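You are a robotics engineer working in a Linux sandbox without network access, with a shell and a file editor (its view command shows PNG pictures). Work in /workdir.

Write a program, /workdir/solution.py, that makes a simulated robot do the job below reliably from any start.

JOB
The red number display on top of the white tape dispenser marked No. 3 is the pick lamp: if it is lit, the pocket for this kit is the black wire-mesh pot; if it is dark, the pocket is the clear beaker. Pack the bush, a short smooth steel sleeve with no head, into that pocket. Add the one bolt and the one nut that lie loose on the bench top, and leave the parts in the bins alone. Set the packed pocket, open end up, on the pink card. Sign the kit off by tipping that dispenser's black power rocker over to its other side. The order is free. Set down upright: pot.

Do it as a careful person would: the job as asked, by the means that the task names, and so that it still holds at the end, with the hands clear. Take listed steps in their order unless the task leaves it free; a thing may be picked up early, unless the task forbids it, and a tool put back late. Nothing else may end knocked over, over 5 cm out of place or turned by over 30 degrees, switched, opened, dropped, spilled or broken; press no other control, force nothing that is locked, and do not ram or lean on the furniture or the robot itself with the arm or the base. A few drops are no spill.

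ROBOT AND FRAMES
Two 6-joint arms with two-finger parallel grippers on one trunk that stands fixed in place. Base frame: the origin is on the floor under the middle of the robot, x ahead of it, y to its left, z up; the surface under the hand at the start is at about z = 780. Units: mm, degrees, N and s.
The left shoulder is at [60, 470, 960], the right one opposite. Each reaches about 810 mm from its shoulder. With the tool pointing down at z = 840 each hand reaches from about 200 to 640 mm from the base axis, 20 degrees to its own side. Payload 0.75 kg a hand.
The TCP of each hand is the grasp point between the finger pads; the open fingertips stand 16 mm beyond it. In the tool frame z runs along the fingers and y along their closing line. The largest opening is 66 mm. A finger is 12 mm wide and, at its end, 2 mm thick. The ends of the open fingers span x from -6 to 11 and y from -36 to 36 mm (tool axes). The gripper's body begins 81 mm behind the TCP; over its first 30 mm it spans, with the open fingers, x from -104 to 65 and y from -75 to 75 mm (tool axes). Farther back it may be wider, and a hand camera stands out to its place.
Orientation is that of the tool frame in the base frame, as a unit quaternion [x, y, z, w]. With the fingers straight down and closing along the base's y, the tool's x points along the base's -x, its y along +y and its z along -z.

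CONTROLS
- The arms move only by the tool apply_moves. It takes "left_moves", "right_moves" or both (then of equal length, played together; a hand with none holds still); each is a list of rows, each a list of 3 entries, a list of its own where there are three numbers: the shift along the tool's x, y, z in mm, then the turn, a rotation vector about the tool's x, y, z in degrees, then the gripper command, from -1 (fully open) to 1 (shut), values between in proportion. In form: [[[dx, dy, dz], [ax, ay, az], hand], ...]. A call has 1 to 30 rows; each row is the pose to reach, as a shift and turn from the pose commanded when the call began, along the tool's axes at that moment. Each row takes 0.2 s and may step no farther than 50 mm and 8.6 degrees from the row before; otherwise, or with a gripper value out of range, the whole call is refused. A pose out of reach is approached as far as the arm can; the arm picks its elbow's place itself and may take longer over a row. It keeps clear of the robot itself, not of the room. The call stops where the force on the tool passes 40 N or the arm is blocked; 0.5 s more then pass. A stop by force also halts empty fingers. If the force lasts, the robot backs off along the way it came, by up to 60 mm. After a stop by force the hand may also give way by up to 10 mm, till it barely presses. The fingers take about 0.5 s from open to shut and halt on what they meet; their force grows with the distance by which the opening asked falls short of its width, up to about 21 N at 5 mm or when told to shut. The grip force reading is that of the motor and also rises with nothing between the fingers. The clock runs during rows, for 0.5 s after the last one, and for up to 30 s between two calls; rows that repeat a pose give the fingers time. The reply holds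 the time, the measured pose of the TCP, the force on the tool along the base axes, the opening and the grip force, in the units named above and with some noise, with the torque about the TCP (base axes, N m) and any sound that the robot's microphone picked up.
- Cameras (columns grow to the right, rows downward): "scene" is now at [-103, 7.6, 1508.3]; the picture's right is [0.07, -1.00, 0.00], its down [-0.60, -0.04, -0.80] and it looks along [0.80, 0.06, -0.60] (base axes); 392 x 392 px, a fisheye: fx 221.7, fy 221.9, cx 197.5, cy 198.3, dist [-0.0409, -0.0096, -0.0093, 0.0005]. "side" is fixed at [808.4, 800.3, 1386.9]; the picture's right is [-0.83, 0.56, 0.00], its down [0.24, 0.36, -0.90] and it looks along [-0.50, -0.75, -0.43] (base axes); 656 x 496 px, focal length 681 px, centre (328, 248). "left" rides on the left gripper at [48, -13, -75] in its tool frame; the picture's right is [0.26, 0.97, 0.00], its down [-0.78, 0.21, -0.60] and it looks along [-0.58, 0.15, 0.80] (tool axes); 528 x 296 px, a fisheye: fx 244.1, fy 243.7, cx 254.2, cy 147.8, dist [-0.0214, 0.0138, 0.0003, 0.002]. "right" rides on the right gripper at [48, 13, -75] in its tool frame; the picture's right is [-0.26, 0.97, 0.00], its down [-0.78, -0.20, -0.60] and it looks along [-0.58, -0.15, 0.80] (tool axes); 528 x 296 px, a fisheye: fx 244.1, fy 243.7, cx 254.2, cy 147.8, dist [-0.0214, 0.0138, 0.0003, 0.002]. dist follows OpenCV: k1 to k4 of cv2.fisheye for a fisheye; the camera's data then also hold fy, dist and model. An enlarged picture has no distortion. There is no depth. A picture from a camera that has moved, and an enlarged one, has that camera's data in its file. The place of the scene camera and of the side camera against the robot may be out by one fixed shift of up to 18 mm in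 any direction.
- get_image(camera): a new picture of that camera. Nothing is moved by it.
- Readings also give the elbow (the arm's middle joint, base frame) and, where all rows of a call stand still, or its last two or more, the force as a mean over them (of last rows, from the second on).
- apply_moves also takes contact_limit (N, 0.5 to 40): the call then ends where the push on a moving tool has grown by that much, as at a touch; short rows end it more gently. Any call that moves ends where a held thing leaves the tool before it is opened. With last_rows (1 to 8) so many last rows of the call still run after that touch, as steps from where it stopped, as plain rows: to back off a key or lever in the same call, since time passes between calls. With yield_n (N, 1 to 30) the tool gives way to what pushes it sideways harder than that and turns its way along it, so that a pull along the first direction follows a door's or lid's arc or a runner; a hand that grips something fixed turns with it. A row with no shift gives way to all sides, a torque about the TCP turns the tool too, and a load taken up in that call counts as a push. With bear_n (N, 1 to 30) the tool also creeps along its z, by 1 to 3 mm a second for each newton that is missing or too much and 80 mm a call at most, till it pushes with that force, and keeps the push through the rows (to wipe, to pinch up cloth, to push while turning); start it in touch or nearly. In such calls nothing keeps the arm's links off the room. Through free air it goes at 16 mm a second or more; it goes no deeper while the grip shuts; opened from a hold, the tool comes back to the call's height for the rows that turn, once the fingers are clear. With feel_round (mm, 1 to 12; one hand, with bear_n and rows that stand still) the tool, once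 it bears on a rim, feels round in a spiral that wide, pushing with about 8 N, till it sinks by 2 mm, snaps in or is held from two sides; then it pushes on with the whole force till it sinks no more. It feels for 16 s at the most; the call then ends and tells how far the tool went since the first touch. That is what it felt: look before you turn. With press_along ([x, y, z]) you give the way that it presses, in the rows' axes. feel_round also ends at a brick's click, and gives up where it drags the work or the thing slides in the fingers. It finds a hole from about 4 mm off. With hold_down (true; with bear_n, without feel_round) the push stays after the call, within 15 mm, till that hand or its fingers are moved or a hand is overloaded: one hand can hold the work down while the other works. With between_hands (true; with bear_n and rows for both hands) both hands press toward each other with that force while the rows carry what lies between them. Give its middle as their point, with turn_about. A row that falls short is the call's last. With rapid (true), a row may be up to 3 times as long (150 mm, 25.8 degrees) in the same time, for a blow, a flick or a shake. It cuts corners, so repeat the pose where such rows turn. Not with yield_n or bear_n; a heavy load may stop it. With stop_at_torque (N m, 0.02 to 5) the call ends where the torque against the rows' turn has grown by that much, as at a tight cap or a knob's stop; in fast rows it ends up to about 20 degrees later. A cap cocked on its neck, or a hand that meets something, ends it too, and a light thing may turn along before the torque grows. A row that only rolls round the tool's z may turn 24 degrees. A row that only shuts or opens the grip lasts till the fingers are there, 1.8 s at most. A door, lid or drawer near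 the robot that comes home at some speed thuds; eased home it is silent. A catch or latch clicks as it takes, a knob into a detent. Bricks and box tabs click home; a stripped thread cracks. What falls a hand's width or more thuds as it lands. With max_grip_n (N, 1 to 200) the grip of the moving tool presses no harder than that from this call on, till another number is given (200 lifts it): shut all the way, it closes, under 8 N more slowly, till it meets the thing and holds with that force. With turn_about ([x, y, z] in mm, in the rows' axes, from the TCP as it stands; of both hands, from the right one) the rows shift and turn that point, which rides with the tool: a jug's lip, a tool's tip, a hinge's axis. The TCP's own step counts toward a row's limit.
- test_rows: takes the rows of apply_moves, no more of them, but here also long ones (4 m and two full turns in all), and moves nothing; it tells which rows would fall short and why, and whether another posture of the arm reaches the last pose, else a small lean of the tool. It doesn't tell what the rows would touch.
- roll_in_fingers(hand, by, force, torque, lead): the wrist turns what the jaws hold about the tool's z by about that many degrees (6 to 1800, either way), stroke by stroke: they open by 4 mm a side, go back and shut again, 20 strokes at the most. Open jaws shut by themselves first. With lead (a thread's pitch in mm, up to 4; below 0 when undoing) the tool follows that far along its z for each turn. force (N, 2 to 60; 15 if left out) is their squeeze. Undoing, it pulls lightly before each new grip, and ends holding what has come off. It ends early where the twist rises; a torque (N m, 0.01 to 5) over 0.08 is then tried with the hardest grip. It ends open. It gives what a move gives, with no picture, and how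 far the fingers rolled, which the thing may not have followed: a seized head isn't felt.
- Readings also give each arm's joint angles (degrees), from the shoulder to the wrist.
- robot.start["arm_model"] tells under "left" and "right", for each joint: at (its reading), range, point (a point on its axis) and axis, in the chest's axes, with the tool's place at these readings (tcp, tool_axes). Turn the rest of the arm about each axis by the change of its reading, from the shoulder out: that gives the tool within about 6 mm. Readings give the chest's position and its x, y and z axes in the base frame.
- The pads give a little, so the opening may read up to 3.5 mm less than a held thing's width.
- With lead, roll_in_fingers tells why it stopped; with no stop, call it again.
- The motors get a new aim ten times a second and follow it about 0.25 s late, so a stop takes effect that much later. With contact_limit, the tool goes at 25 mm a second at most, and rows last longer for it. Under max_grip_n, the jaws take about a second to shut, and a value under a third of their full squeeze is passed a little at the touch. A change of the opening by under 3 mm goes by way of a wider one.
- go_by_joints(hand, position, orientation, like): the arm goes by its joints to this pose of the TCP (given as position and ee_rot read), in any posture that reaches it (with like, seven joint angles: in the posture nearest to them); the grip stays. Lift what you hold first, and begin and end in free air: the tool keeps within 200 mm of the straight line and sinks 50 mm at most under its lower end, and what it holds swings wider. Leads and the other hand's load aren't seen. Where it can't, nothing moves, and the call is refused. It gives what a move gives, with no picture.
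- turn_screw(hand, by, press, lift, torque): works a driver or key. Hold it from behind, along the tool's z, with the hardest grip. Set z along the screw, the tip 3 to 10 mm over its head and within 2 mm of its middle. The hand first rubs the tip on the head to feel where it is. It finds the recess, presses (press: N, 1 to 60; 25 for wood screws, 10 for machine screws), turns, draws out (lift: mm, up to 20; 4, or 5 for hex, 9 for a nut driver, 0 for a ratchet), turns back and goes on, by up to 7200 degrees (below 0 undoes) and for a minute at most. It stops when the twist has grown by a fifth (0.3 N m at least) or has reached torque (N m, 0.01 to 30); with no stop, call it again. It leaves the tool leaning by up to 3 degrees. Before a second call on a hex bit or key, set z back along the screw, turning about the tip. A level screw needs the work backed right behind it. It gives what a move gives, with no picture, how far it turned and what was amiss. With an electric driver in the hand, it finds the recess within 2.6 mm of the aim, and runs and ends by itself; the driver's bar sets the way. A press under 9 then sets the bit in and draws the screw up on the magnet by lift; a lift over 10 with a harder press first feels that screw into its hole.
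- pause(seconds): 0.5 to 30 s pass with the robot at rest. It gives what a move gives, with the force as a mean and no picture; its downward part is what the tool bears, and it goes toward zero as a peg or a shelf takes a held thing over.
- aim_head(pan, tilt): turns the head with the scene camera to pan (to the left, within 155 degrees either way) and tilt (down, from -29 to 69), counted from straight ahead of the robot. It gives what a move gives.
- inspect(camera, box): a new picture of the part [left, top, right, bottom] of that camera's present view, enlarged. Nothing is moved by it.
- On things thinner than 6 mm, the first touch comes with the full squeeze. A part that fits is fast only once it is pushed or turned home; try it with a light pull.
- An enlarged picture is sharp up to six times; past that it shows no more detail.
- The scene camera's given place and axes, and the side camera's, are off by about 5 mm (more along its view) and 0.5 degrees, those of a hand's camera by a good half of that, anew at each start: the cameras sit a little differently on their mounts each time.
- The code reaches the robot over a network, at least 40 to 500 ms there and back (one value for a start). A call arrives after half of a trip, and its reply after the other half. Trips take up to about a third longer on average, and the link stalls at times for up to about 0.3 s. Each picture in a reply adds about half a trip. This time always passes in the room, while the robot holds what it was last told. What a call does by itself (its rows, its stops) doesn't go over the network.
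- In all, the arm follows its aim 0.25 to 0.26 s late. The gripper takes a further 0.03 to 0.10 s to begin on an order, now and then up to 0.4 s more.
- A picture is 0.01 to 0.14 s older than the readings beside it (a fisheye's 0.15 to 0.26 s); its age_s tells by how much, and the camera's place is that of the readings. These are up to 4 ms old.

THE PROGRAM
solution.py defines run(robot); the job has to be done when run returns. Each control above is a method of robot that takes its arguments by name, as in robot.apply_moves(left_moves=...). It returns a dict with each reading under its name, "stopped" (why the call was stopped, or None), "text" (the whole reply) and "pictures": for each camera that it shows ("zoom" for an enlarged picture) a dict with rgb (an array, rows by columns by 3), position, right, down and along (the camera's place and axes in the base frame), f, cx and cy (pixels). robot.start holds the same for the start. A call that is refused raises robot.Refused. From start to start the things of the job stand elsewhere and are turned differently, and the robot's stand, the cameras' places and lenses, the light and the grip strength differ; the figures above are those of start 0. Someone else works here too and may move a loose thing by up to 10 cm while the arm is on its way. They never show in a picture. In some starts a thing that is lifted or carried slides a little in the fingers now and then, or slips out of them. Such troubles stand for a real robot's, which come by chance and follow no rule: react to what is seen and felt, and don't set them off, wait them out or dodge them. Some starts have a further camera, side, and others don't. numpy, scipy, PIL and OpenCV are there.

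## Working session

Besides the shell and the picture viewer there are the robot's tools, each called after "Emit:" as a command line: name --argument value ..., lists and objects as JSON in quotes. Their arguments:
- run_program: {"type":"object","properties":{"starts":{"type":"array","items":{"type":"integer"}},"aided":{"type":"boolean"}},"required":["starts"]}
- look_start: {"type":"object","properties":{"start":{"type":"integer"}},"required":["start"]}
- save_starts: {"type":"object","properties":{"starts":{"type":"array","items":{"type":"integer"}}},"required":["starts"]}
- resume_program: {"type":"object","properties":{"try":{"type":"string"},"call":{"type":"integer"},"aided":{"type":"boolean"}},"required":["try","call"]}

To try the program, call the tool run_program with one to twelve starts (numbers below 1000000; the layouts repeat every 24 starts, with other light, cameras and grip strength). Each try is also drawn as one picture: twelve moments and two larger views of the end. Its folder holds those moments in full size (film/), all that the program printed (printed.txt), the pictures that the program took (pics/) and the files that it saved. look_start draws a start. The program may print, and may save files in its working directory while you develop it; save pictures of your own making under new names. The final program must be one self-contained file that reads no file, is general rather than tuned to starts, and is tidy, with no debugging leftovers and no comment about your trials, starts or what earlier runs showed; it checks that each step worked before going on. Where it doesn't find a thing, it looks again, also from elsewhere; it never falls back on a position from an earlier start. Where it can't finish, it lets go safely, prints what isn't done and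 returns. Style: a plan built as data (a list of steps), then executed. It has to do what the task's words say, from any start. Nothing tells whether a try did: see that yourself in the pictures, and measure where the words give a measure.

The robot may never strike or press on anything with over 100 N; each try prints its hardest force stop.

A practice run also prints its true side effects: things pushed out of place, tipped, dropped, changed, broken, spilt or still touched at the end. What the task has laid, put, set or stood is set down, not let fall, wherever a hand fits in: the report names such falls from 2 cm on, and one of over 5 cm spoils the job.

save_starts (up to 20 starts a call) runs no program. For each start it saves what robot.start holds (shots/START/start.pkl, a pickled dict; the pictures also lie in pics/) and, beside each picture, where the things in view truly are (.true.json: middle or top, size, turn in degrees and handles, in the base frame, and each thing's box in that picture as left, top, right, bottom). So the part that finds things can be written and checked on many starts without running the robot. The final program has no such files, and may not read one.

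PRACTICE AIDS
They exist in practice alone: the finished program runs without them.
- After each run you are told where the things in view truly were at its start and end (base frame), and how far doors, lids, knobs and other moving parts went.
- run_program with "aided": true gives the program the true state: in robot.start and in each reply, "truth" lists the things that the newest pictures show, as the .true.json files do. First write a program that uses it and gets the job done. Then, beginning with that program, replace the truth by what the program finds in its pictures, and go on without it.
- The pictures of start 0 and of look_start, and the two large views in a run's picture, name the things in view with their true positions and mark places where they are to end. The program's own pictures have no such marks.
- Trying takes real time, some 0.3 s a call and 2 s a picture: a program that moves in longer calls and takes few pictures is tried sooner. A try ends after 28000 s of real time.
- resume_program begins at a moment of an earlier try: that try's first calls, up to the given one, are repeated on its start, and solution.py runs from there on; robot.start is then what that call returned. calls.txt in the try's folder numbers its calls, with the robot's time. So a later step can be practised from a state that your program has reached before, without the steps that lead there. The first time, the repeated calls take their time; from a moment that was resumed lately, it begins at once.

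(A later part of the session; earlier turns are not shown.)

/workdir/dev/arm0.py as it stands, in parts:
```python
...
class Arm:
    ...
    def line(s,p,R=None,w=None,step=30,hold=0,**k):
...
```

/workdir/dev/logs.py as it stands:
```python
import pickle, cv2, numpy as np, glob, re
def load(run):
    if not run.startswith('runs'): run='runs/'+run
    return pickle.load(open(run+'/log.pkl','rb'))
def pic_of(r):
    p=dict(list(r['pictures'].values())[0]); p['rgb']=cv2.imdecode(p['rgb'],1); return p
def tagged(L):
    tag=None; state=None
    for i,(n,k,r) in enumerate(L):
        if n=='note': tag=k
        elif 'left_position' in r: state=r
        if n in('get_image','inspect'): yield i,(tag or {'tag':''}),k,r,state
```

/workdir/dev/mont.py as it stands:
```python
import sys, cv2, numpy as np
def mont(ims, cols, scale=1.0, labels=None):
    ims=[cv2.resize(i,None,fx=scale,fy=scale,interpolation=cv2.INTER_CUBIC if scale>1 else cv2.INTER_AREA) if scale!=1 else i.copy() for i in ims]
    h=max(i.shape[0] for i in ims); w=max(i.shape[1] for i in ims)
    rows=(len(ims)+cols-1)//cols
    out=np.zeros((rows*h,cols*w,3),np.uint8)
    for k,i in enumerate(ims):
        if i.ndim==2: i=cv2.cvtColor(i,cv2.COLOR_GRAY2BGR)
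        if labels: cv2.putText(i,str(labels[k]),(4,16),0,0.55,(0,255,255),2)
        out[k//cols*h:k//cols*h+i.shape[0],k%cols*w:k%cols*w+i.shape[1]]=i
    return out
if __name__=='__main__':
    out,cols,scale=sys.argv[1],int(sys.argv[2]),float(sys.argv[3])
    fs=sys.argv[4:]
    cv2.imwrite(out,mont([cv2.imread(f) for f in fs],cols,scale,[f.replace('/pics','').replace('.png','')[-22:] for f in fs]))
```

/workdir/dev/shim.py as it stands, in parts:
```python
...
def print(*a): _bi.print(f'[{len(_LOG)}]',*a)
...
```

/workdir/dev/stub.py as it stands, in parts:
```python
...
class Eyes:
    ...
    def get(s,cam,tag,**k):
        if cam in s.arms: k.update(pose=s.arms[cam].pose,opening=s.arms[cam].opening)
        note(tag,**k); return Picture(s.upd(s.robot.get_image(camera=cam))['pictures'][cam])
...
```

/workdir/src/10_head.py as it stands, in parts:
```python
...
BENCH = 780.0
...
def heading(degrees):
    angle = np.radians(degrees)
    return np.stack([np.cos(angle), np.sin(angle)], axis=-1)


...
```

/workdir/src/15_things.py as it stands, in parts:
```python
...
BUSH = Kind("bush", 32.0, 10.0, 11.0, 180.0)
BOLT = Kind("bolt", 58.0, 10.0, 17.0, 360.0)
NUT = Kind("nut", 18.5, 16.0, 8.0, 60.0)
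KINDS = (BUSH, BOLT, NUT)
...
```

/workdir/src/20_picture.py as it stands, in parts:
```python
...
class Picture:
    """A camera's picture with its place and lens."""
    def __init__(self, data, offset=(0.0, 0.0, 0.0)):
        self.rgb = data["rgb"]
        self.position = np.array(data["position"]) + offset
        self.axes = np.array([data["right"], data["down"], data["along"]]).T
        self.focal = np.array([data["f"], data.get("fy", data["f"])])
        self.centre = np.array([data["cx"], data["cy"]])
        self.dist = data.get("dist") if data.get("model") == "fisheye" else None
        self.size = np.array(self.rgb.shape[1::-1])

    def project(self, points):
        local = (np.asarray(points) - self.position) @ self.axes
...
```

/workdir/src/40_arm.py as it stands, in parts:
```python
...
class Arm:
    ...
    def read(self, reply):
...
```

View /workdir/view/a.png

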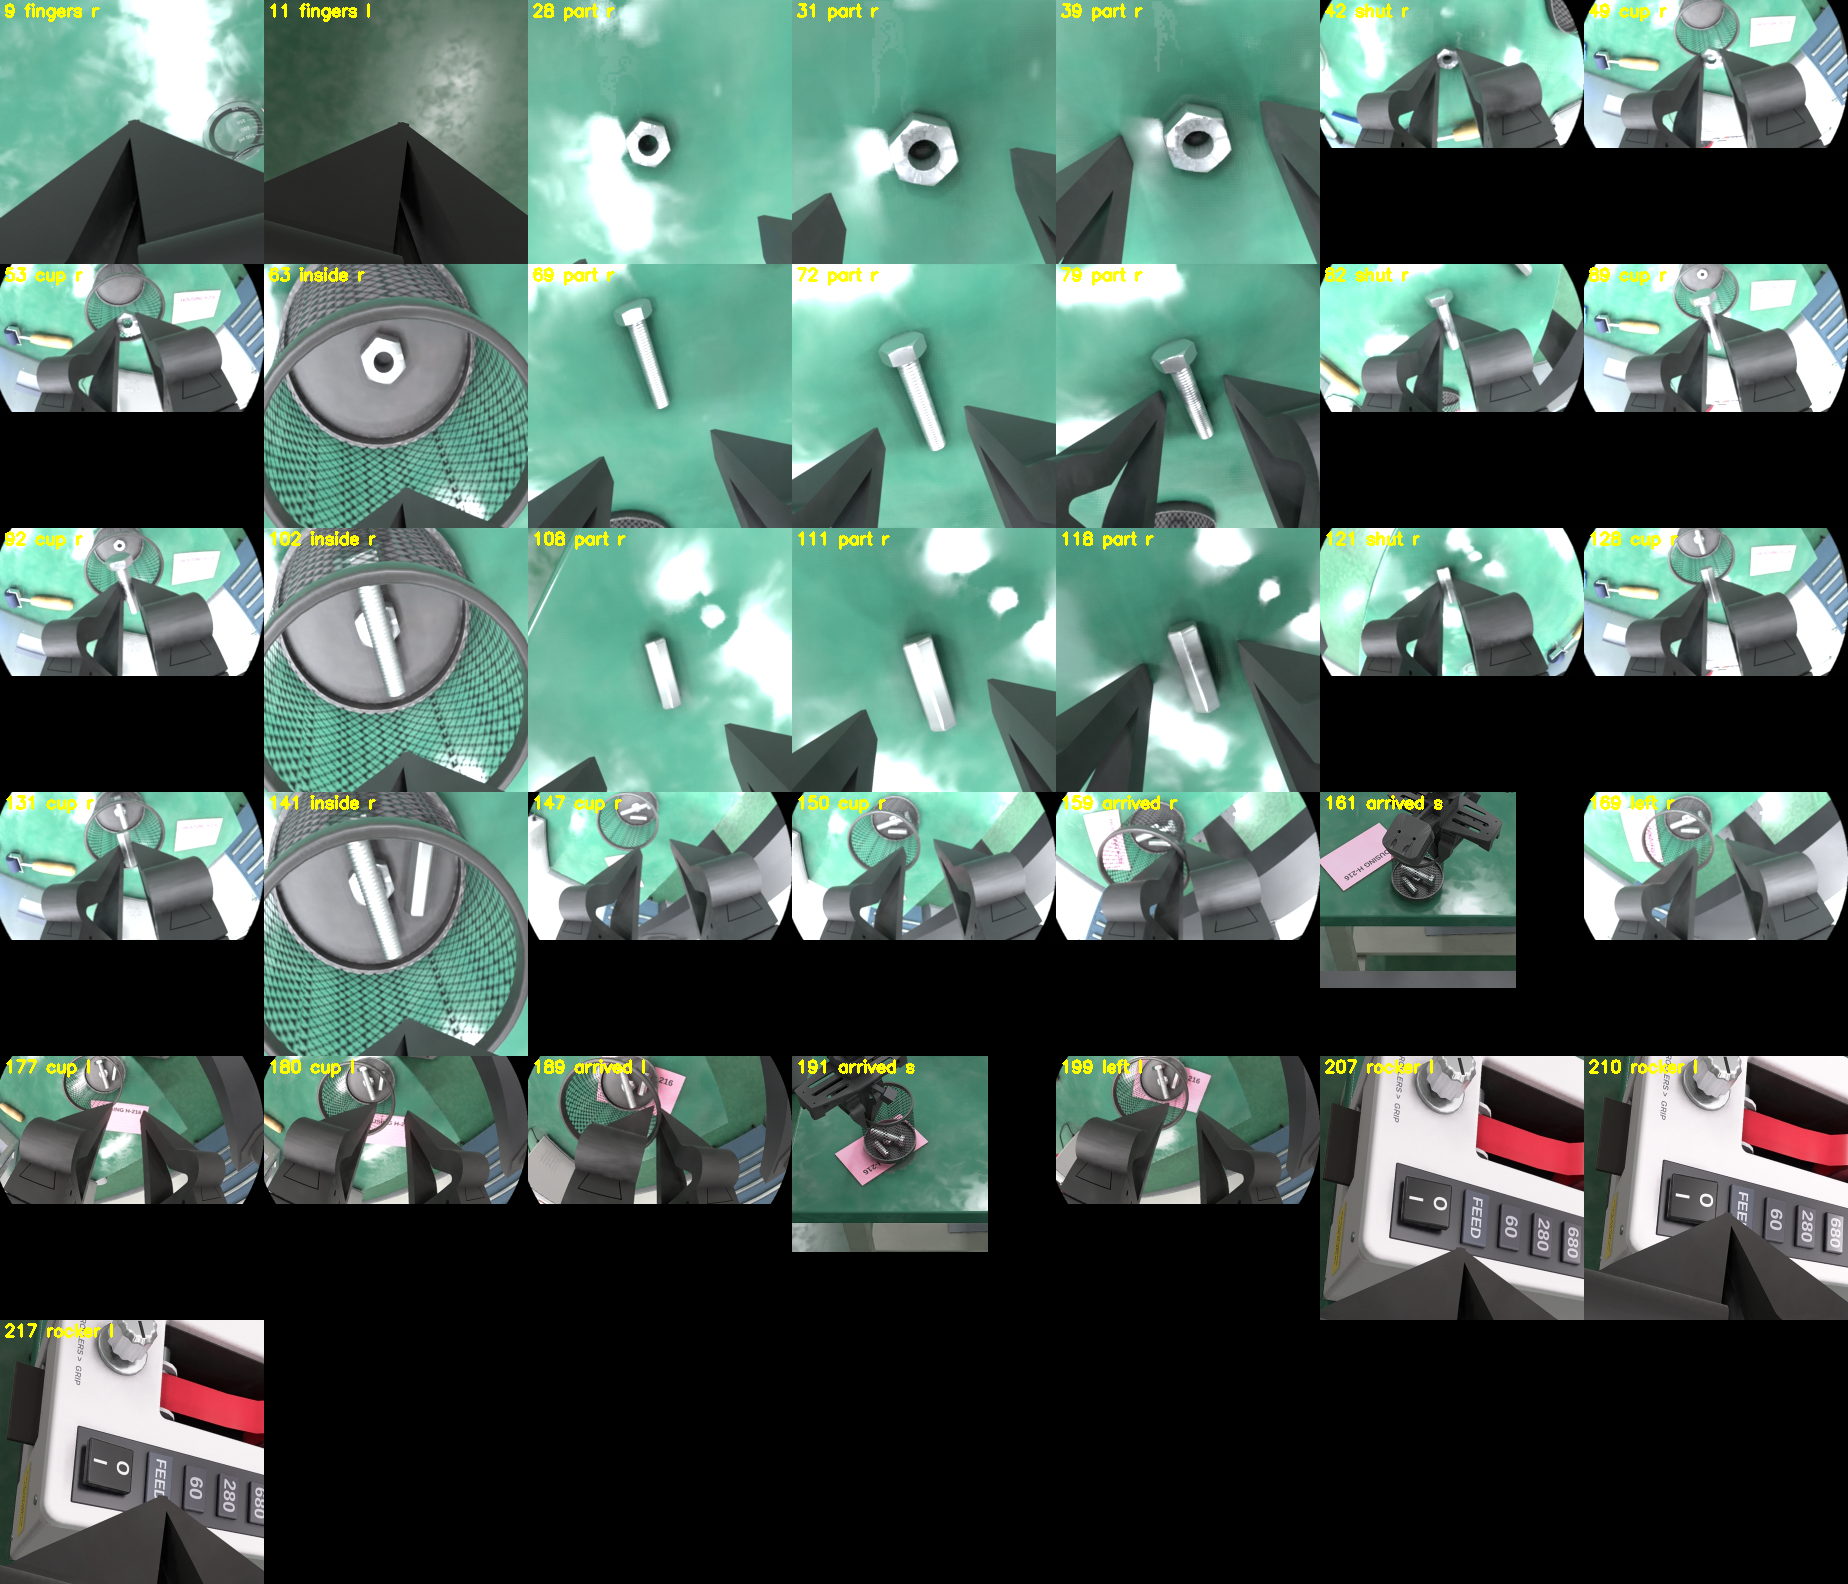

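```bash
cd /workdir; cat > dev/mkdata.py <<'E'
import sys,glob,pickle; sys.path.insert(0,'dev')
from logs import *
D=[]
for run in sorted(glob.glob('runs/*')):
    try: L=load(run)
    except Exception: continue
    if int(run[5:8])<int(sys.argv[1]): continue
    T={t['name']:t for t in L[0][2].get('truth',[])}
    tag={'tag':''}; state=L[0][2]; sv=0
    for i,(n,k,r) in enumerate(L):
        if n=='note':
            tag=k; continue
        T={**T,**{t['name']:t for t in r.get('truth',[])}}
        if 'left_position' in r: state=r
        if n in('get_image','inspect'):
            D.append(dict(run=run[5:],i=i,tag=tag['tag'],note=tag,cam=k['camera'],pic=list(r['pictures'].values())[0],T=T,seen=[t['name'] for t in r.get('truth',[])],
                          state={a:b for a,b in state.items() if a not in('pictures','truth','text','arm_model')}))
pickle.dump(D,open(sys.argv[2],'wb'))
import collections
print(collections.Counter((d['tag'],d['cam'][0]) for d in D))
E
python3 dev/mkdata.py 7 dev/data.pkl; ls -la dev/data.pkl; python3 - <<'E'
import pickle
D=pickle.load(open('/workdir/dev/data.pkl','rb'))
d=[d for d in D if d['tag']=='part'][5]
print({k:v for k,v in d['pic'].items() if k!='rgb'}); print(d['note']); print(d['state'].keys())
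d=[d for d in D if d['tag']=='dispenser'][-1]
for t in d['T'].values(): print({k:v for k,v in t.items() if k not in('box',)})
E
```

```text
Counter({('tile', 's'): 332, ('part', 'r'): 216, ('cup', 'r'): 131, ('dispenser', 's'): 86, ('part', 'l'): 73, ('cup', 'l'): 65, ('rocker', 'l'): 54, ('inside', 'r'): 49, ('shut', 'r'): 39, ('back', 's'): 39, ('arrived', 's'): 30, ('overview', 's'): 25, ('fingers', 'r'): 22, ('fingers', 'l'): 22, ('arrived', 'l'): 19, ('left', 'l'): 19, ('press', 'l'): 15, ('inside', 'l'): 13, ('touch', 'r'): 12, ('arrived', 'r'): 11, ('left', 'r'): 11, ('shut', 'l'): 11, ('lifted', 'l'): 10, ('down', 'l'): 10, ('look', 'r'): 9, ('lookz', 'r'): 9, ('hover', 'r'): 9, ('hoverz', 'r'): 9, ('touchz', 'r'): 9, ('lifted', 'r'): 9, ('tile2', 's'): 8, ('liftedz', 'r'): 5, ('over', 'r'): 5, ('entry', 'r'): 5, ('released', 'r'): 5, ('out', 'r'): 5, ('sw', 'l'): 4, ('down', 'r'): 4, ('home', 'r'): 3, ('home', 'l'): 3, ('sw far', 'l'): 3, ('sw mid', 'l'): 3, ('sw near', 'l'): 3, ('sw nearz', 'l'): 2, ('sw after', 'l'): 2, ('', 's'): 1})
-rw-r--r-- 1 agent agent 350552117 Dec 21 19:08 dev/data.pkl
{'position': array([ 406.1, -218.7,  983.7]), 'right': array([0.0696, 0.9976, 0.0021]), 'down': array([ 0.7969, -0.0568,  0.6014]), 'along': array([ 0.6001, -0.0402, -0.7989]), 'f': 921.8, 'cx': 271.9, 'cy': 660.4, 'age_s': 0.234}
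{'tag': 'part', 'kind': 'nut', 'near': array([ 454., -223.]), 'reach': 30.0, 'pose': array([ 4.54545553e+02, -2.22620381e+02,  8.93081844e+02,  1.07829268e+01,
        3.31344562e-01,  1.46322858e-01]), 'opening': 39.8}
dict_keys(['stopped', 'time_s', 'left_position', 'left_ee_rot', 'left_ft_force', 'left_moment', 'left_opening', 'left_gripper_force', 'left_joint angles', 'left_elbow', 'right_position', 'right_ee_rot', 'right_ft_force', 'right_moment', 'right_opening', 'right_gripper_force', 'right_joint angles', 'right_elbow', "right joints allow a turn about the tool's z of", 'chest position', 'chest axes', 'head pan, tilt'])
{'name': 'steel spacer', 'centre': [344.0, 38.0, 791.0], 'size': [32.0, 10.0, 11.0], 'yaw': -95.0, 'tilt': 150, 'foot_top_z': [784.0, 798.0]}
{'name': 'pen pot', 'centre': [341.0, 40.0, 831.0], 'size': [80.0, 80.0, 98.0], 'yaw': 106.0, 'tilt': 0, 'foot_top_z': [782.0, 880.0]}
{'name': 'bolt', 'centre': [329.0, 47.0, 792.0], 'size': [58.0, 20.0, 17.0], 'yaw': -128.0, 'tilt': 120, 'foot_top_z': [776.0, 808.0]}
{'name': 'nut', 'centre': [360.0, 51.0, 790.0], 'size': [19.0, 16.0, 8.0], 'yaw': -49.0, 'tilt': 180, 'foot_top_z': [786.0, 794.0]}
{'name': 'index card', 'centre': [348.0, 40.0, 781.0], 'size': [127.0, 76.0, 2.0], 'yaw': -89.0, 'tilt': 0, 'foot_top_z': [780.0, 782.0]}
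{'name': 'third dispenser power switch', 'centre': [648.0, 279.0, 939.0], 'handles': [[648.0, 286.0, 942.0]], 'moves': 'turns', 'axis': [-1.0, 0.0, 0.0], 'pivot': [648.0, 279.0, 938.0], 'now': -7.0, 'shut_open': [-7.0, 7.0]}
{'name': 'lab beaker', 'centre': [443.0, -346.0, 827.0], 'size': [75.0, 71.0, 95.0], 'yaw': -90.0, 'tilt': 0, 'foot_top_z': [780.0, 875.0]}
{'name': 'third dispenser mode switch', 'centre': [648.0, 142.0, 939.0], 'handles': [[648.0, 149.0, 942.0]], 'moves': 'turns', 'axis': [-1.0, 0.0, 0.0], 'pivot': [648.0, 142.0, 938.0], 'now': -7.0, 'shut_open': [-7.0, 7.0]}
{'name': 'pressure roller wheel', 'centre': [599.0, -215.0, 797.0], 'moves': 'turns', 'axis': [0.98, 0.21, 0.0], 'pivot': [599.0, -215.0, 797.0], 'now': 1.3, 'shut_open': [0.0, 360.0]}
{'name': 'pressure roller', 'centre': [582.0, -136.0, 793.0], 'size': [172.0, 49.0, 26.0], 'yaw': -78.0, 'tilt': 0, 'foot_top_z': [780.0, 807.0]}
{'name': 'plastic tape applicator', 'centre': [595.0, -330.0, 785.0], 'size': [100.0, 72.0, 11.0], 'yaw': -104.0, 'tilt': 0, 'foot_top_z': [780.0, 791.0]}
{'name': 'marker pen', 'centre': [620.0, -450.0, 789.0], 'size': [135.0, 20.0, 18.0], 'yaw': -20.0, 'tilt': 0, 'foot_top_z': [780.0, 798.0]}
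{'name': 'third dispenser reel hub', 'centre': [700.0, 118.0, 910.0], 'moves': 'turns', 'axis': [-1.0, 0.0, 0.0], 'pivot': [706.0, 118.0, 910.0], 'now': -0.0, 'shut_open': [0.0, 360.0]}
{'name': 'tape roll', 'centre': [707.0, 118.0, 909.0], 'size': [20.0, 116.0, 116.0], 'yaw': 180.0, 'tilt': 0, 'foot_top_z': [851.0, 967.0]}
{'name': 'third tape dispenser', 'centre': [690.0, 202.0, 857.0], 'size': [137.0, 229.0, 154.0], 'yaw': 180.0, 'tilt': 0, 'foot_top_z': [780.0, 934.0]}
{'name': 'blue wiping cloth', 'centre': [598.0, -592.0, 781.0], 'corners': [[673.0, -674.0, 781.0], [666.0, -506.0, 781.0], [519.0, -509.0, 781.0], [525.0, -676.0, 781.0]], 'top_z': 782.0}
{'name': 'third dispenser feed key', 'centre': [648.0, 254.0, 936.0], 'handles': [[648.0, 254.0, 937.0]], 'moves': 'slides', 'axis': [0.0, 0.0, -1.0], 'now': -0.0, 'shut_open': [0.0, 2.0]}
{'name': 'third dispenser roller knob', 'centre': [706.0, 276.0, 946.0], 'handles': [[706.0, 276.0, 948.0]], 'moves': 'turns', 'axis': [0.0, 0.0, -1.0], 'pivot': [706.0, 276.0, 934.0], 'now': 70.0, 'shut_open': [-70.0, 70.0]}
{'name': 'third dispenser cord', 'centre': [924.0, 91.0, 789.0], 'corners': [[1220.0, 155.0, 832.0], [1220.0, 155.0, 832.0], [650.0, 82.0, 807.0], [670.0, 40.0, 786.0]], 'top_z': 832.0}
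{'name': 'third dispenser tab length key', 'centre': [648.0, 235.0, 936.0], 'handles': [[648.0, 235.0, 937.0]], 'moves': 'slides', 'axis': [0.0, 0.0, -1.0], 'now': -0.0, 'shut_open': [0.0, 2.0]}
{'name': 'third dispenser short length key', 'centre': [648.0, 216.0, 936.0], 'handles': [[648.0, 216.0, 937.0]], 'moves': 'slides', 'axis': [0.0, 0.0, -1.0], 'now': -0.0, 'shut_open': [0.0, 2.0]}
{'name': 'third dispenser long length key', 'centre': [648.0, 197.0, 936.0], 'handles': [[648.0, 197.0, 937.0]], 'moves': 'slides', 'axis': [0.0, 0.0, -1.0], 'now': -0.0, 'shut_open': [0.0, 2.0]}
```

```bash
cd /workdir; mkdir -p data; python3 - <<'E'
import pickle,collections
D=pickle.load(open('dev/data.pkl','rb'))
G=collections.defaultdict(list)
for d in D: G[d['tag']].append(d)
for k in('tile','part','cup','dispenser','rocker','inside','shut','back','arrived','overview','fingers','left','lifted','down'): pickle.dump(G[k],open(f'data/{k}.pkl','wb'))
E
rm dev/data.pkl; df -h /workdir | tail -1
cat > dev/vis.py <<'E'
import sys,pickle,glob,time; sys.path.insert(0,'dev')
from mont import mont
import numpy as np, cv2
np.set_printoptions(precision=2,suppress=True,linewidth=200)
exec(compile(''.join(open(f).read() for f in sorted(glob.glob('src/[0-9]*.py'))),'src','exec'))
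def data(tag):
    D=pickle.load(open(f'data/{tag}.pkl','rb'))
    return D
def picd(d):
    p=dict(d['pic']); p['rgb']=cv2.imdecode(p['rgb'],1); return p
NAMES={'bush':'steel spacer','bolt':'bolt','nut':'nut','pot':'pen pot','beaker':'lab beaker'}
KIND={k.name:k for k in KINDS}
def bgr(a): return np.ascontiguousarray(np.clip(a,0,255).astype(np.uint8)[...,::-1])
def grey(a,lo=0,hi=1): return np.clip((a-lo)/(hi-lo)*255,0,255).astype(np.uint8)
def raw_top(p,c,half,z,grain):
    t=np.arange(-half,half+grain/2,grain); xy=np.asarray(c)[:2]+np.stack(np.meshgrid(t,t),-1)
    uv=p.project(np.dstack([xy,np.full(xy.shape[:2],z)])).astype(np.float32)
    return cv2.remap(p.rgb,uv,None,cv2.INTER_LINEAR)
E
python3 - <<'E'
exec(open('dev/vis.py').read())
D=data('rocker'); ims=[];lb=[]
for d in D[18:18+12]:
    p=Picture(picd(d)); c=d['T']['third dispenser power switch']['centre']
    im=bgr(raw_top(p,np.array(c[:2])+(0,-10),40,935,0.2))
    for k in range(0,401,50): cv2.line(im,(k,0),(k,8),(0,0,255)); cv2.line(im,(0,k),(8,k),(0,0,255))
    cv2.drawMarker(im,(200,250),(0,0,255)); ims.append(im); lb.append(d['run']+' '+str(d['i']))
D=data('dispenser')
for d in D[60:64]:
    p=Picture(picd(d)); c=d['T']['third dispenser power switch']['centre']
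    im=bgr(raw_top(p,np.array(c[:2])+(0,-50),100,935,0.5))
    for k in range(0,401,20): cv2.line(im,(k,0),(k,8),(0,0,255)); cv2.line(im,(0,k),(8,k),(0,0,255))
    cv2.drawMarker(im,(200,300),(0,0,255)); ims.append(im); lb.append(d['run']+' '+str(d['i']))
cv2.imwrite('view/a.png',mont(ims,4,1,lb))
E
```

```text
/dev/vda        252G  2.8G   79G   4% /
```

View /workdir/view/a.png

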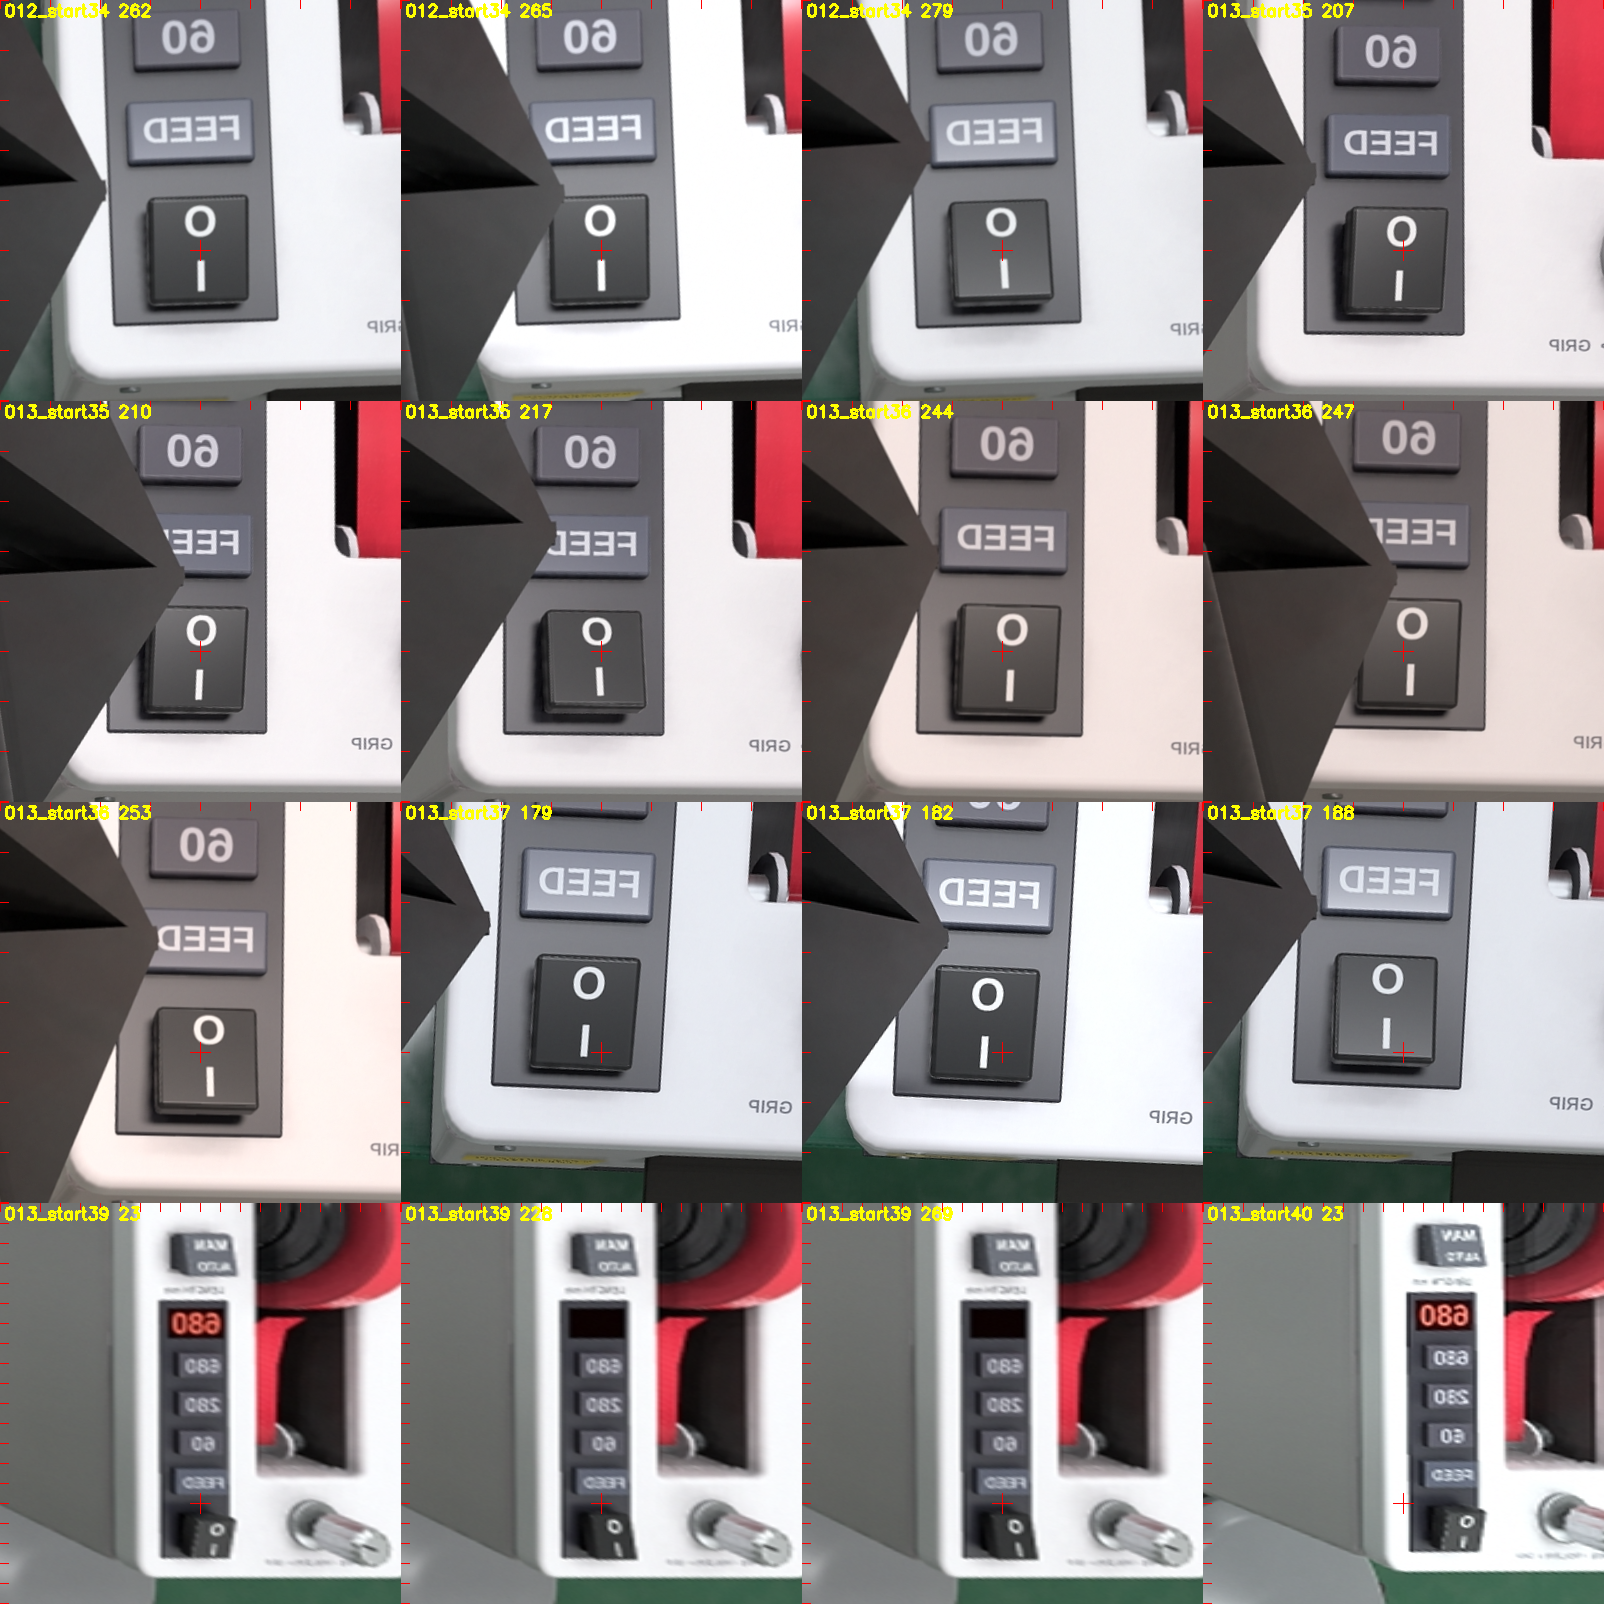

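```bash
cd /workdir; cat > src/25_match.py <<'E'


class TopView:
    """A picture as it would look from straight above if all that it shows lay at one height.

    Columns run along the base's x and rows along its y, in steps of grain mm.
    """

    def __init__(self, picture, centre, half, height, grain):
        self.centre, self.height, self.grain = np.array(centre[:2], dtype=float), height, grain
        self.eye = picture.position - np.r_[self.centre, height]
        ticks = grain * np.arange(-int(half / grain), int(half / grain) + 1)
        self.offsets = np.stack(np.meshgrid(ticks, ticks), axis=-1)
        pixels = self.pixels_in(picture, height)
        spacing = np.linalg.norm(np.diff(pixels[len(ticks) // 2], axis=0), axis=1)[len(ticks) // 2]
        smooth = cv2.GaussianBlur(picture.rgb.astype(np.float32), (0, 0), max(0.45 * spacing, 0.3))
        self.rgb = cv2.remap(smooth, pixels, None, cv2.INTER_LINEAR, borderMode=cv2.BORDER_REPLICATE)
        self.seen = cv2.remap(picture.clear, pixels, None, cv2.INTER_NEAREST).astype(np.float32)

    def pixels_in(self, picture, height):
        heights = np.full(self.offsets.shape[:2], height)
        return picture.project(np.dstack([self.centre + self.offsets, heights])).astype(np.float32)

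    def greenness(self):
        """About 1 on the bench's mat, 0 on grey things and below 0 on pink ones."""
        red, green, _ = cv2.split(cv2.GaussianBlur(self.rgb, (0, 0), 0.7))
        chroma = (green - red) / (green + red + 20.0)
        return chroma / max(np.percentile(chroma * self.seen, 80), 0.12)

    def edges(self):
        """Two channels that hold each edge's direction, as a doubled angle, and its strength."""
        smooth = cv2.GaussianBlur(self.rgb, (0, 0), 0.7)
        dx, dy = (cv2.Sobel(smooth, -1, order, 1 - order, scale=0.125) for order in (1, 0))
        xx, yy, xy = ((a * b).mean(axis=2) for a, b in ((dx, dx), (dy, dy), (dx, dy)))
        strength = np.sqrt(xx + yy) + 1e-3
        scale = self.seen / (strength * (cv2.dilate(strength, np.ones((3, 3))) + FAINT))
        return [(xx - yy) * scale, 2.0 * xy * scale]

    def stencil(self, solids, half):
        """How convex solids that stand at the view's centre cover the view, out to half mm."""
        size, fine = 2 * int(half / self.grain) + 1, 4
        canvas = np.zeros((size * fine, size * fine), np.uint8)
        for corners in solids:
            rays = corners - (0.0, 0.0, self.height) - self.eye
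            flat = self.eye[:2] - rays[:, :2] * self.eye[2] / rays[:, 2:]
            spots = np.round(8 * (fine * (flat / self.grain + size / 2) - 0.5)).astype(np.int32)
            cv2.fillConvexPoly(canvas, cv2.convexHull(spots), 255, shift=3)
        return cv2.resize(canvas, (size, size), interpolation=cv2.INTER_AREA).astype(np.float32) / 255.0


FAINT = 8.0


def outline(*stencils):
    """The two kernels that measure how much of the stencils' outlines lies on edges."""
    kernels = np.zeros((3, *stencils[0].shape), np.float32)
    for stencil in stencils:
        dy, dx = np.gradient(cv2.GaussianBlur(stencil, (0, 0), 0.5))
        strength = np.hypot(dx, dy) + 1e-6
        kernels += [(dx * dx - dy * dy) / strength, 2.0 * dx * dy / strength, strength]
    return list(kernels[:2] / kernels[2].sum())


def fringe(stencil, width):
    """A band of so many pixels round the stencil."""
    away = ndimage.distance_transform_edt(stencil < 0.5)
    return ((away > 0.0) & (away <= width)) * (1.0 - stencil)


def mean_over(stencil):
    return stencil / stencil.sum()


def correlate(channels, kernels):
    return sum(cv2.filter2D(channel, -1, kernel, borderType=cv2.BORDER_CONSTANT)
               for channel, kernel in zip(channels, kernels))


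def prism(radius, corners, low, high, phase=0.0):
    """The corners of an upright prism."""
    ring = radius * heading(phase + np.arange(corners) * 360.0 / corners)
    return np.vstack([np.c_[ring, np.full(corners, z)] for z in (low, high)])


def lying(points, height):
    """An upright solid, laid along x with its axis at this height over the bench."""
    return points[:, [2, 1, 0]] + (0.0, 0.0, BENCH + height)


def turned(points, yaw):
    return points @ Rotation.from_euler("z", yaw, degrees=True).as_matrix().T
E
cat > src/30_parts.py <<'E'


SOLIDS = {
    BUSH: [lying(prism(5.5, 12, -16.0, 16.0), 5.0)],
    BOLT: [lying(prism(9.8, 6, -29.0, -22.0, 30.0), 8.5),
           lying(prism(5.0, 12, -22.0, 29.0), 6.8)],
    NUT: [prism(9.2, 6, BENCH, BENCH + 8.0)],
}
HOLES = {BUSH: [], BOLT: [], NUT: [prism(4.6, 16, BENCH + 8.0, BENCH + 8.0)]}


def part_terms(view, kind, yaw, edges, steel):
    half = kind.length / 2 + 14.0
    body = view.stencil([turned(solid, yaw) for solid in SOLIDS[kind]], half)
    hole = view.stencil(HOLES[kind], half)
    return (correlate(edges, outline(body, hole)), correlate([steel], [mean_over(body * (1 - hole))]),
            correlate([steel], [mean_over(fringe(body, 3.0 / view.grain))]))
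E
python3 - <<'E'
import re
s=open('/workdir/src/20_picture.py').read()
s=s.replace("""        self.size = np.array(self.rgb.shape[1::-1])
""","""        self.size = np.array(self.rgb.shape[1::-1])
        self.clear = np.ones(self.rgb.shape[:2], np.uint8)
""")
open('/workdir/src/20_picture.py','w').write(s)
E
cat > dev/t1.py <<'E'
exec(open('dev/vis.py').read())
D=[d for d in data('part') if d['run']>='012']; ims=[];lb=[]
rng=np.random.default_rng(int(sys.argv[1]))
for j in rng.choice(len(D),24,replace=False):
    d=D[j]; p=Picture(picd(d)); kind=KIND[d['note']['kind']]; t=d['T'][NAMES[kind.name]]
    v=TopView(p,t['centre'],50,785,0.4); ed=v.edges(); st=np.clip(1-np.abs(v.greenness()),0,1)*v.seen
    best=None
    for yaw in t['yaw']+np.arange(-9,9.1,1.5):
        e,i,o=part_terms(v,kind,yaw,ed,st); s=e+0.5*(i-o); s[np.linalg.norm(v.offsets,axis=2)>22]=-1
        k=np.unravel_index(s.argmax(),s.shape)
        if best is None or s[k]>best[0]: best=(s[k],k,yaw,e[k],i[k],o[k])
    xy=v.centre+v.offsets[best[1]]
    w=TopView(p,xy,40,785,0.25); im=bgr(w.rgb)
    for m in (w.stencil([turned(s,best[2]) for s in SOLIDS[kind]],40),w.stencil(HOLES[kind],40)):
        cv2.drawContours(im,cv2.findContours((m>0.5).astype(np.uint8),0,1)[0],-1,(0,0,255),1)
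    ims.append(im); lb.append('%.2f %.2f %.2f z%d'%(*best[3:],d['note']['pose'][2]))
cv2.imwrite('view/a.png',mont(ims,6,1,lb))
E
time python3 dev/t1.py 0
```

```text
real	0m19.961s
user	0m19.726s
sys	0m0.517s
```

View /workdir/view/a.png

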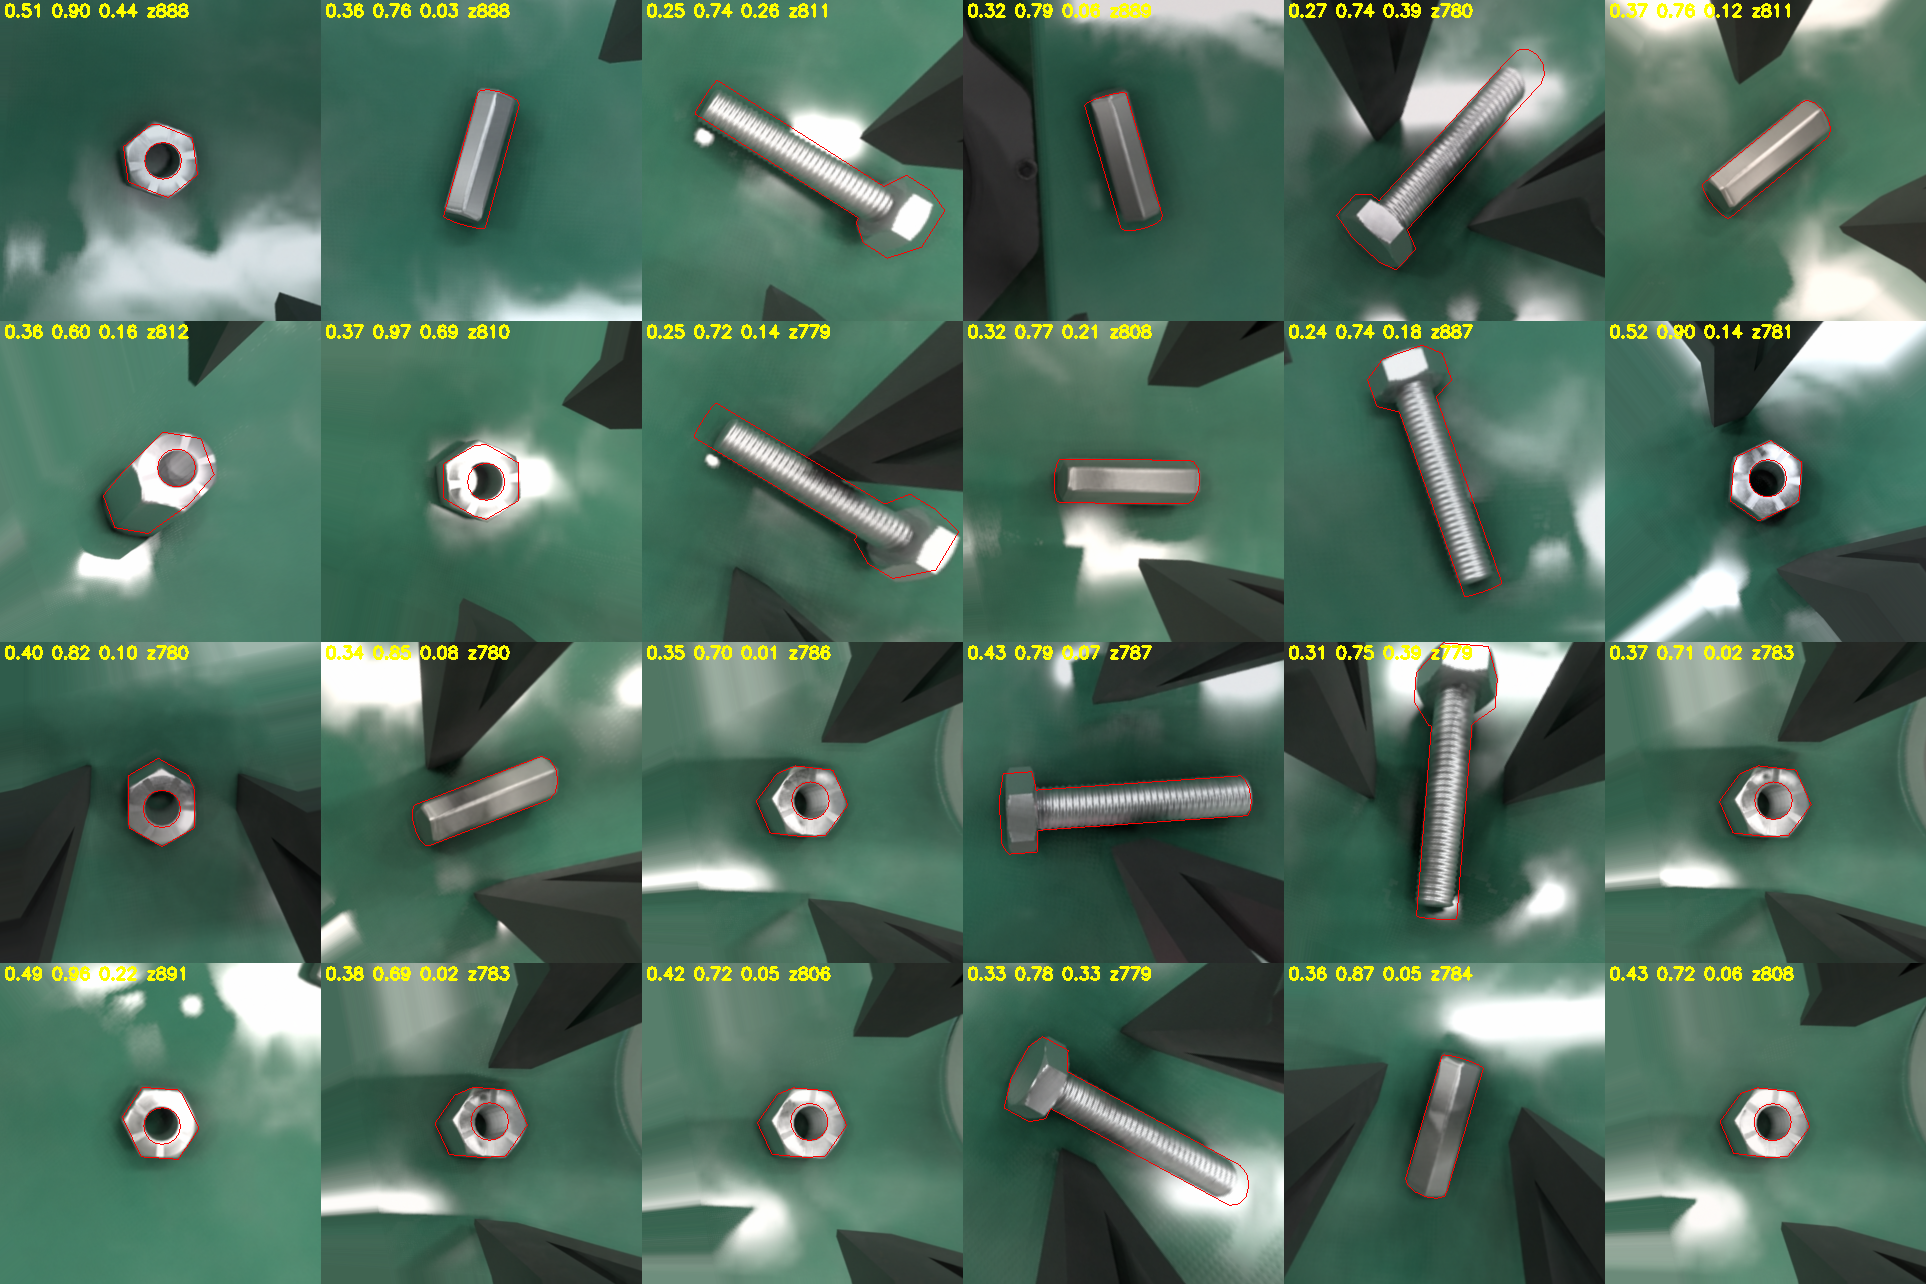

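```bash
cd /workdir; python3 - <<'E'
s=open('/workdir/src/30_parts.py').read()
s=s.replace("""           lying(prism(5.0, 12, -22.0, 29.0), 6.8)],""","""           np.vstack([lying(prism(4.8, 12, -22.0, -22.0), 8.3), lying(prism(4.8, 12, 28.5, 28.5), 4.8)])],""")
s=s.replace("""HOLES = {BUSH: [], BOLT: [], NUT: [prism(4.6, 16, BENCH + 8.0, BENCH + 8.0)]}""","""FACES = {BUSH: [], BOLT: [], NUT: [prism(9.0, 6, BENCH + 7.5, BENCH + 7.5), prism(4.6, 16, BENCH + 8.0, BENCH + 8.0)]}""")
i=s.index('def part_terms')
s=s[:i]+'''def part_terms(view, kind, yaw):
    half = kind.length / 2 + 14.0
    body = view.stencil([turned(solid, yaw) for solid in SOLIDS[kind]], half)
    faces = [view.stencil([turned(face, yaw)], half) for face in FACES[kind]]
    return outline(body, *faces), mean_over(body), mean_over(fringe(body, 3.0 / view.grain)), mean_over(fringe(body, 7.0 / view.grain)-fringe(body, 2.5 / view.grain))
'''
open('/workdir/src/30_parts.py','w').write(s)
E
cat > dev/t2.py <<'E'
exec(open('dev/vis.py').read())
D=[d for d in data('tile') if d['run']>='011']
rows=[]
part=int(sys.argv[1])
for j,d in list(enumerate(D))[part::2]:
    p=Picture(picd(d))
    # centre of the tile on the bench
    ray=p.axes@np.r_[(p.size/2-p.centre)/p.focal,1]; c=p.position+ray*(785-p.position[2])/ray[2]
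    v=TopView(p,c,210,785,1.0); ed=v.edges(); g=v.greenness(); st=np.clip(1-np.abs(g),0,1)*v.seen
    busy=np.hypot(*ed)
    for kind in KINDS:
        yaws=np.arange(0,kind.period,{BOLT:6,BUSH:10,NUT:15}[kind]); best=None
        for yaw in yaws:
            o,ki,kf,k2=part_terms(v,kind,yaw)
            s=correlate(ed+[st],o+[0.3*(ki-kf)])
            if best is None: best=s; by=np.full(s.shape,yaw)
            else: by[s>best]=yaw; best=np.maximum(best,s)
        best*=cv2.erode(v.seen,np.ones((int(kind.length)+8,)*2))
        for _ in range(6):
            k=np.unravel_index(best.argmax(),best.shape); xy=v.centre+v.offsets[k]
            best[np.linalg.norm(v.offsets-v.offsets[k],axis=2)<20]=-1
            w=TopView(p,xy,kind.length/2+20,785,0.6); e2=w.edges(); 
            red,green,blue=cv2.split(cv2.GaussianBlur(w.rgb,(0,0),0.7)); ch=(green-red)/(green+red+20)
            R,G,_=cv2.split(v.rgb); ref=max(np.percentile((G-R)/(G+R+20)*v.seen,80),.12)
            s2=np.clip(1-np.abs(ch/ref),0,1); b2=np.hypot(*e2); bb=None
            for yaw in by[k]+np.array([-4,-2,0,2,4])*(2 if kind is NUT else 1):
                o,ki,kf,k2=part_terms(w,kind,yaw)
                e=correlate(e2,o); s=e+correlate([s2],[0.3*(ki-kf)]); s[np.linalg.norm(w.offsets,axis=2)>4]=-1
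                q=np.unravel_index(s.argmax(),s.shape)
                if bb is None or s[q]>bb[0]: bb=(s[q],q,yaw,e[q],ki,kf,k2)
            _,q,yaw,e,ki,kf,k2=bb
            gr=w.rgb.mean(2)
            f=[e]+[correlate([a],[b])[q] for a,b in((s2,ki),(s2,kf),(s2,k2),(b2,ki),(b2,k2),(gr,ki),(gr,k2))]
            rows.append(dict(j=j,run=d['run'],i=d['i'],kind=kind.name,xy=w.centre+w.offsets[q],yaw=yaw,f=np.array(f),T=d['T'],im=w.rgb.astype(np.uint8)))
pickle.dump(rows,open(f'data/cand{part}.pkl','wb'))
E
time (OMP_NUM_THREADS=1 python3 dev/t2.py 0 & OMP_NUM_THREADS=1 python3 dev/t2.py 1; wait)
```

```text
Still running in the background as job /tmp/bash_jobs.1000/1d112c4af4b7 (pid 2957).
```

```bash
cd /workdir; ps aux | grep t2.py | head; ls -la data | head -20; top -bn1 | head -12
```

```text
agent     3182  0.0  0.0   4320  2672 ?        S    19:30   0:00 grep t2.py
total 312248
drwxr-xr-x  2 agent agent     4096 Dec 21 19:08 .
drwxr-xr-x 10 agent agent     4096 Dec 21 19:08 ..
-rw-r--r--  1 agent agent 12770314 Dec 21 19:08 arrived.pkl
-rw-r--r--  1 agent agent  7317614 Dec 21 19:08 back.pkl
-rw-r--r--  1 agent agent 43865408 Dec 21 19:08 cup.pkl
-rw-r--r--  1 agent agent 15491293 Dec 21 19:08 dispenser.pkl
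-rw-r--r--  1 agent agent  3145675 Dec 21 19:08 down.pkl
-rw-r--r--  1 agent agent 12421571 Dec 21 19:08 fingers.pkl
-rw-r--r--  1 agent agent 28188580 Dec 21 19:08 inside.pkl
-rw-r--r--  1 agent agent  6596450 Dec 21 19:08 left.pkl
-rw-r--r--  1 agent agent  4262693 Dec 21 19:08 lifted.pkl
-rw-r--r--  1 agent agent  5076447 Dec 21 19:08 overview.pkl
-rw-r--r--  1 agent agent 89138954 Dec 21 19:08 part.pkl
-rw-r--r--  1 agent agent 19535847 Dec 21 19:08 rocker.pkl
-rw-r--r--  1 agent agent 10442886 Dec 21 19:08 shut.pkl
-rw-r--r--  1 agent agent 61441088 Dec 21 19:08 tile.pkl
top - 19:30:24 up  2:21,  0 users,  load average: 2.02, 2.01, 1.57
Tasks: 78 total, 3 running, 75 sleep, 0 d-sleep, 0 stopped, 0 zombie
%Cpu(s):100.0 us,  0.0 sy,  0.0 ni,  0.0 id,  0.0 wa,  0.0 hi,  0.0 si,  0.0 st 
MiB Mem :   3991.8 total,   3088.1 free,    771.1 used,    358.1 buff/cache     
MiB Swap:      0.0 total,      0.0 free,      0.0 used.   3220.7 avail Mem 

  PID USER      PR  NI    VIRT    RES    SHR S  %CPU  %MEM     TIME+ COMMAND
 2962 agent     20   0  653428 268156  56468 R  96.2   6.6  19:20.89 python3.13
 2963 agent     20   0  652580 267028  56224 R  91.3   6.5  19:19.44 python3.13
    1 root      10 -10   68216  13080   9564 S   0.0   0.3   1:05.78 process_a+
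    2 root      20   0       0      0      0 S   0.0   0.0   0:00.01 kthreadd
    3 root      20   0       0      0      0 S   0.0   0.0   0:00.00 pool_work+
```

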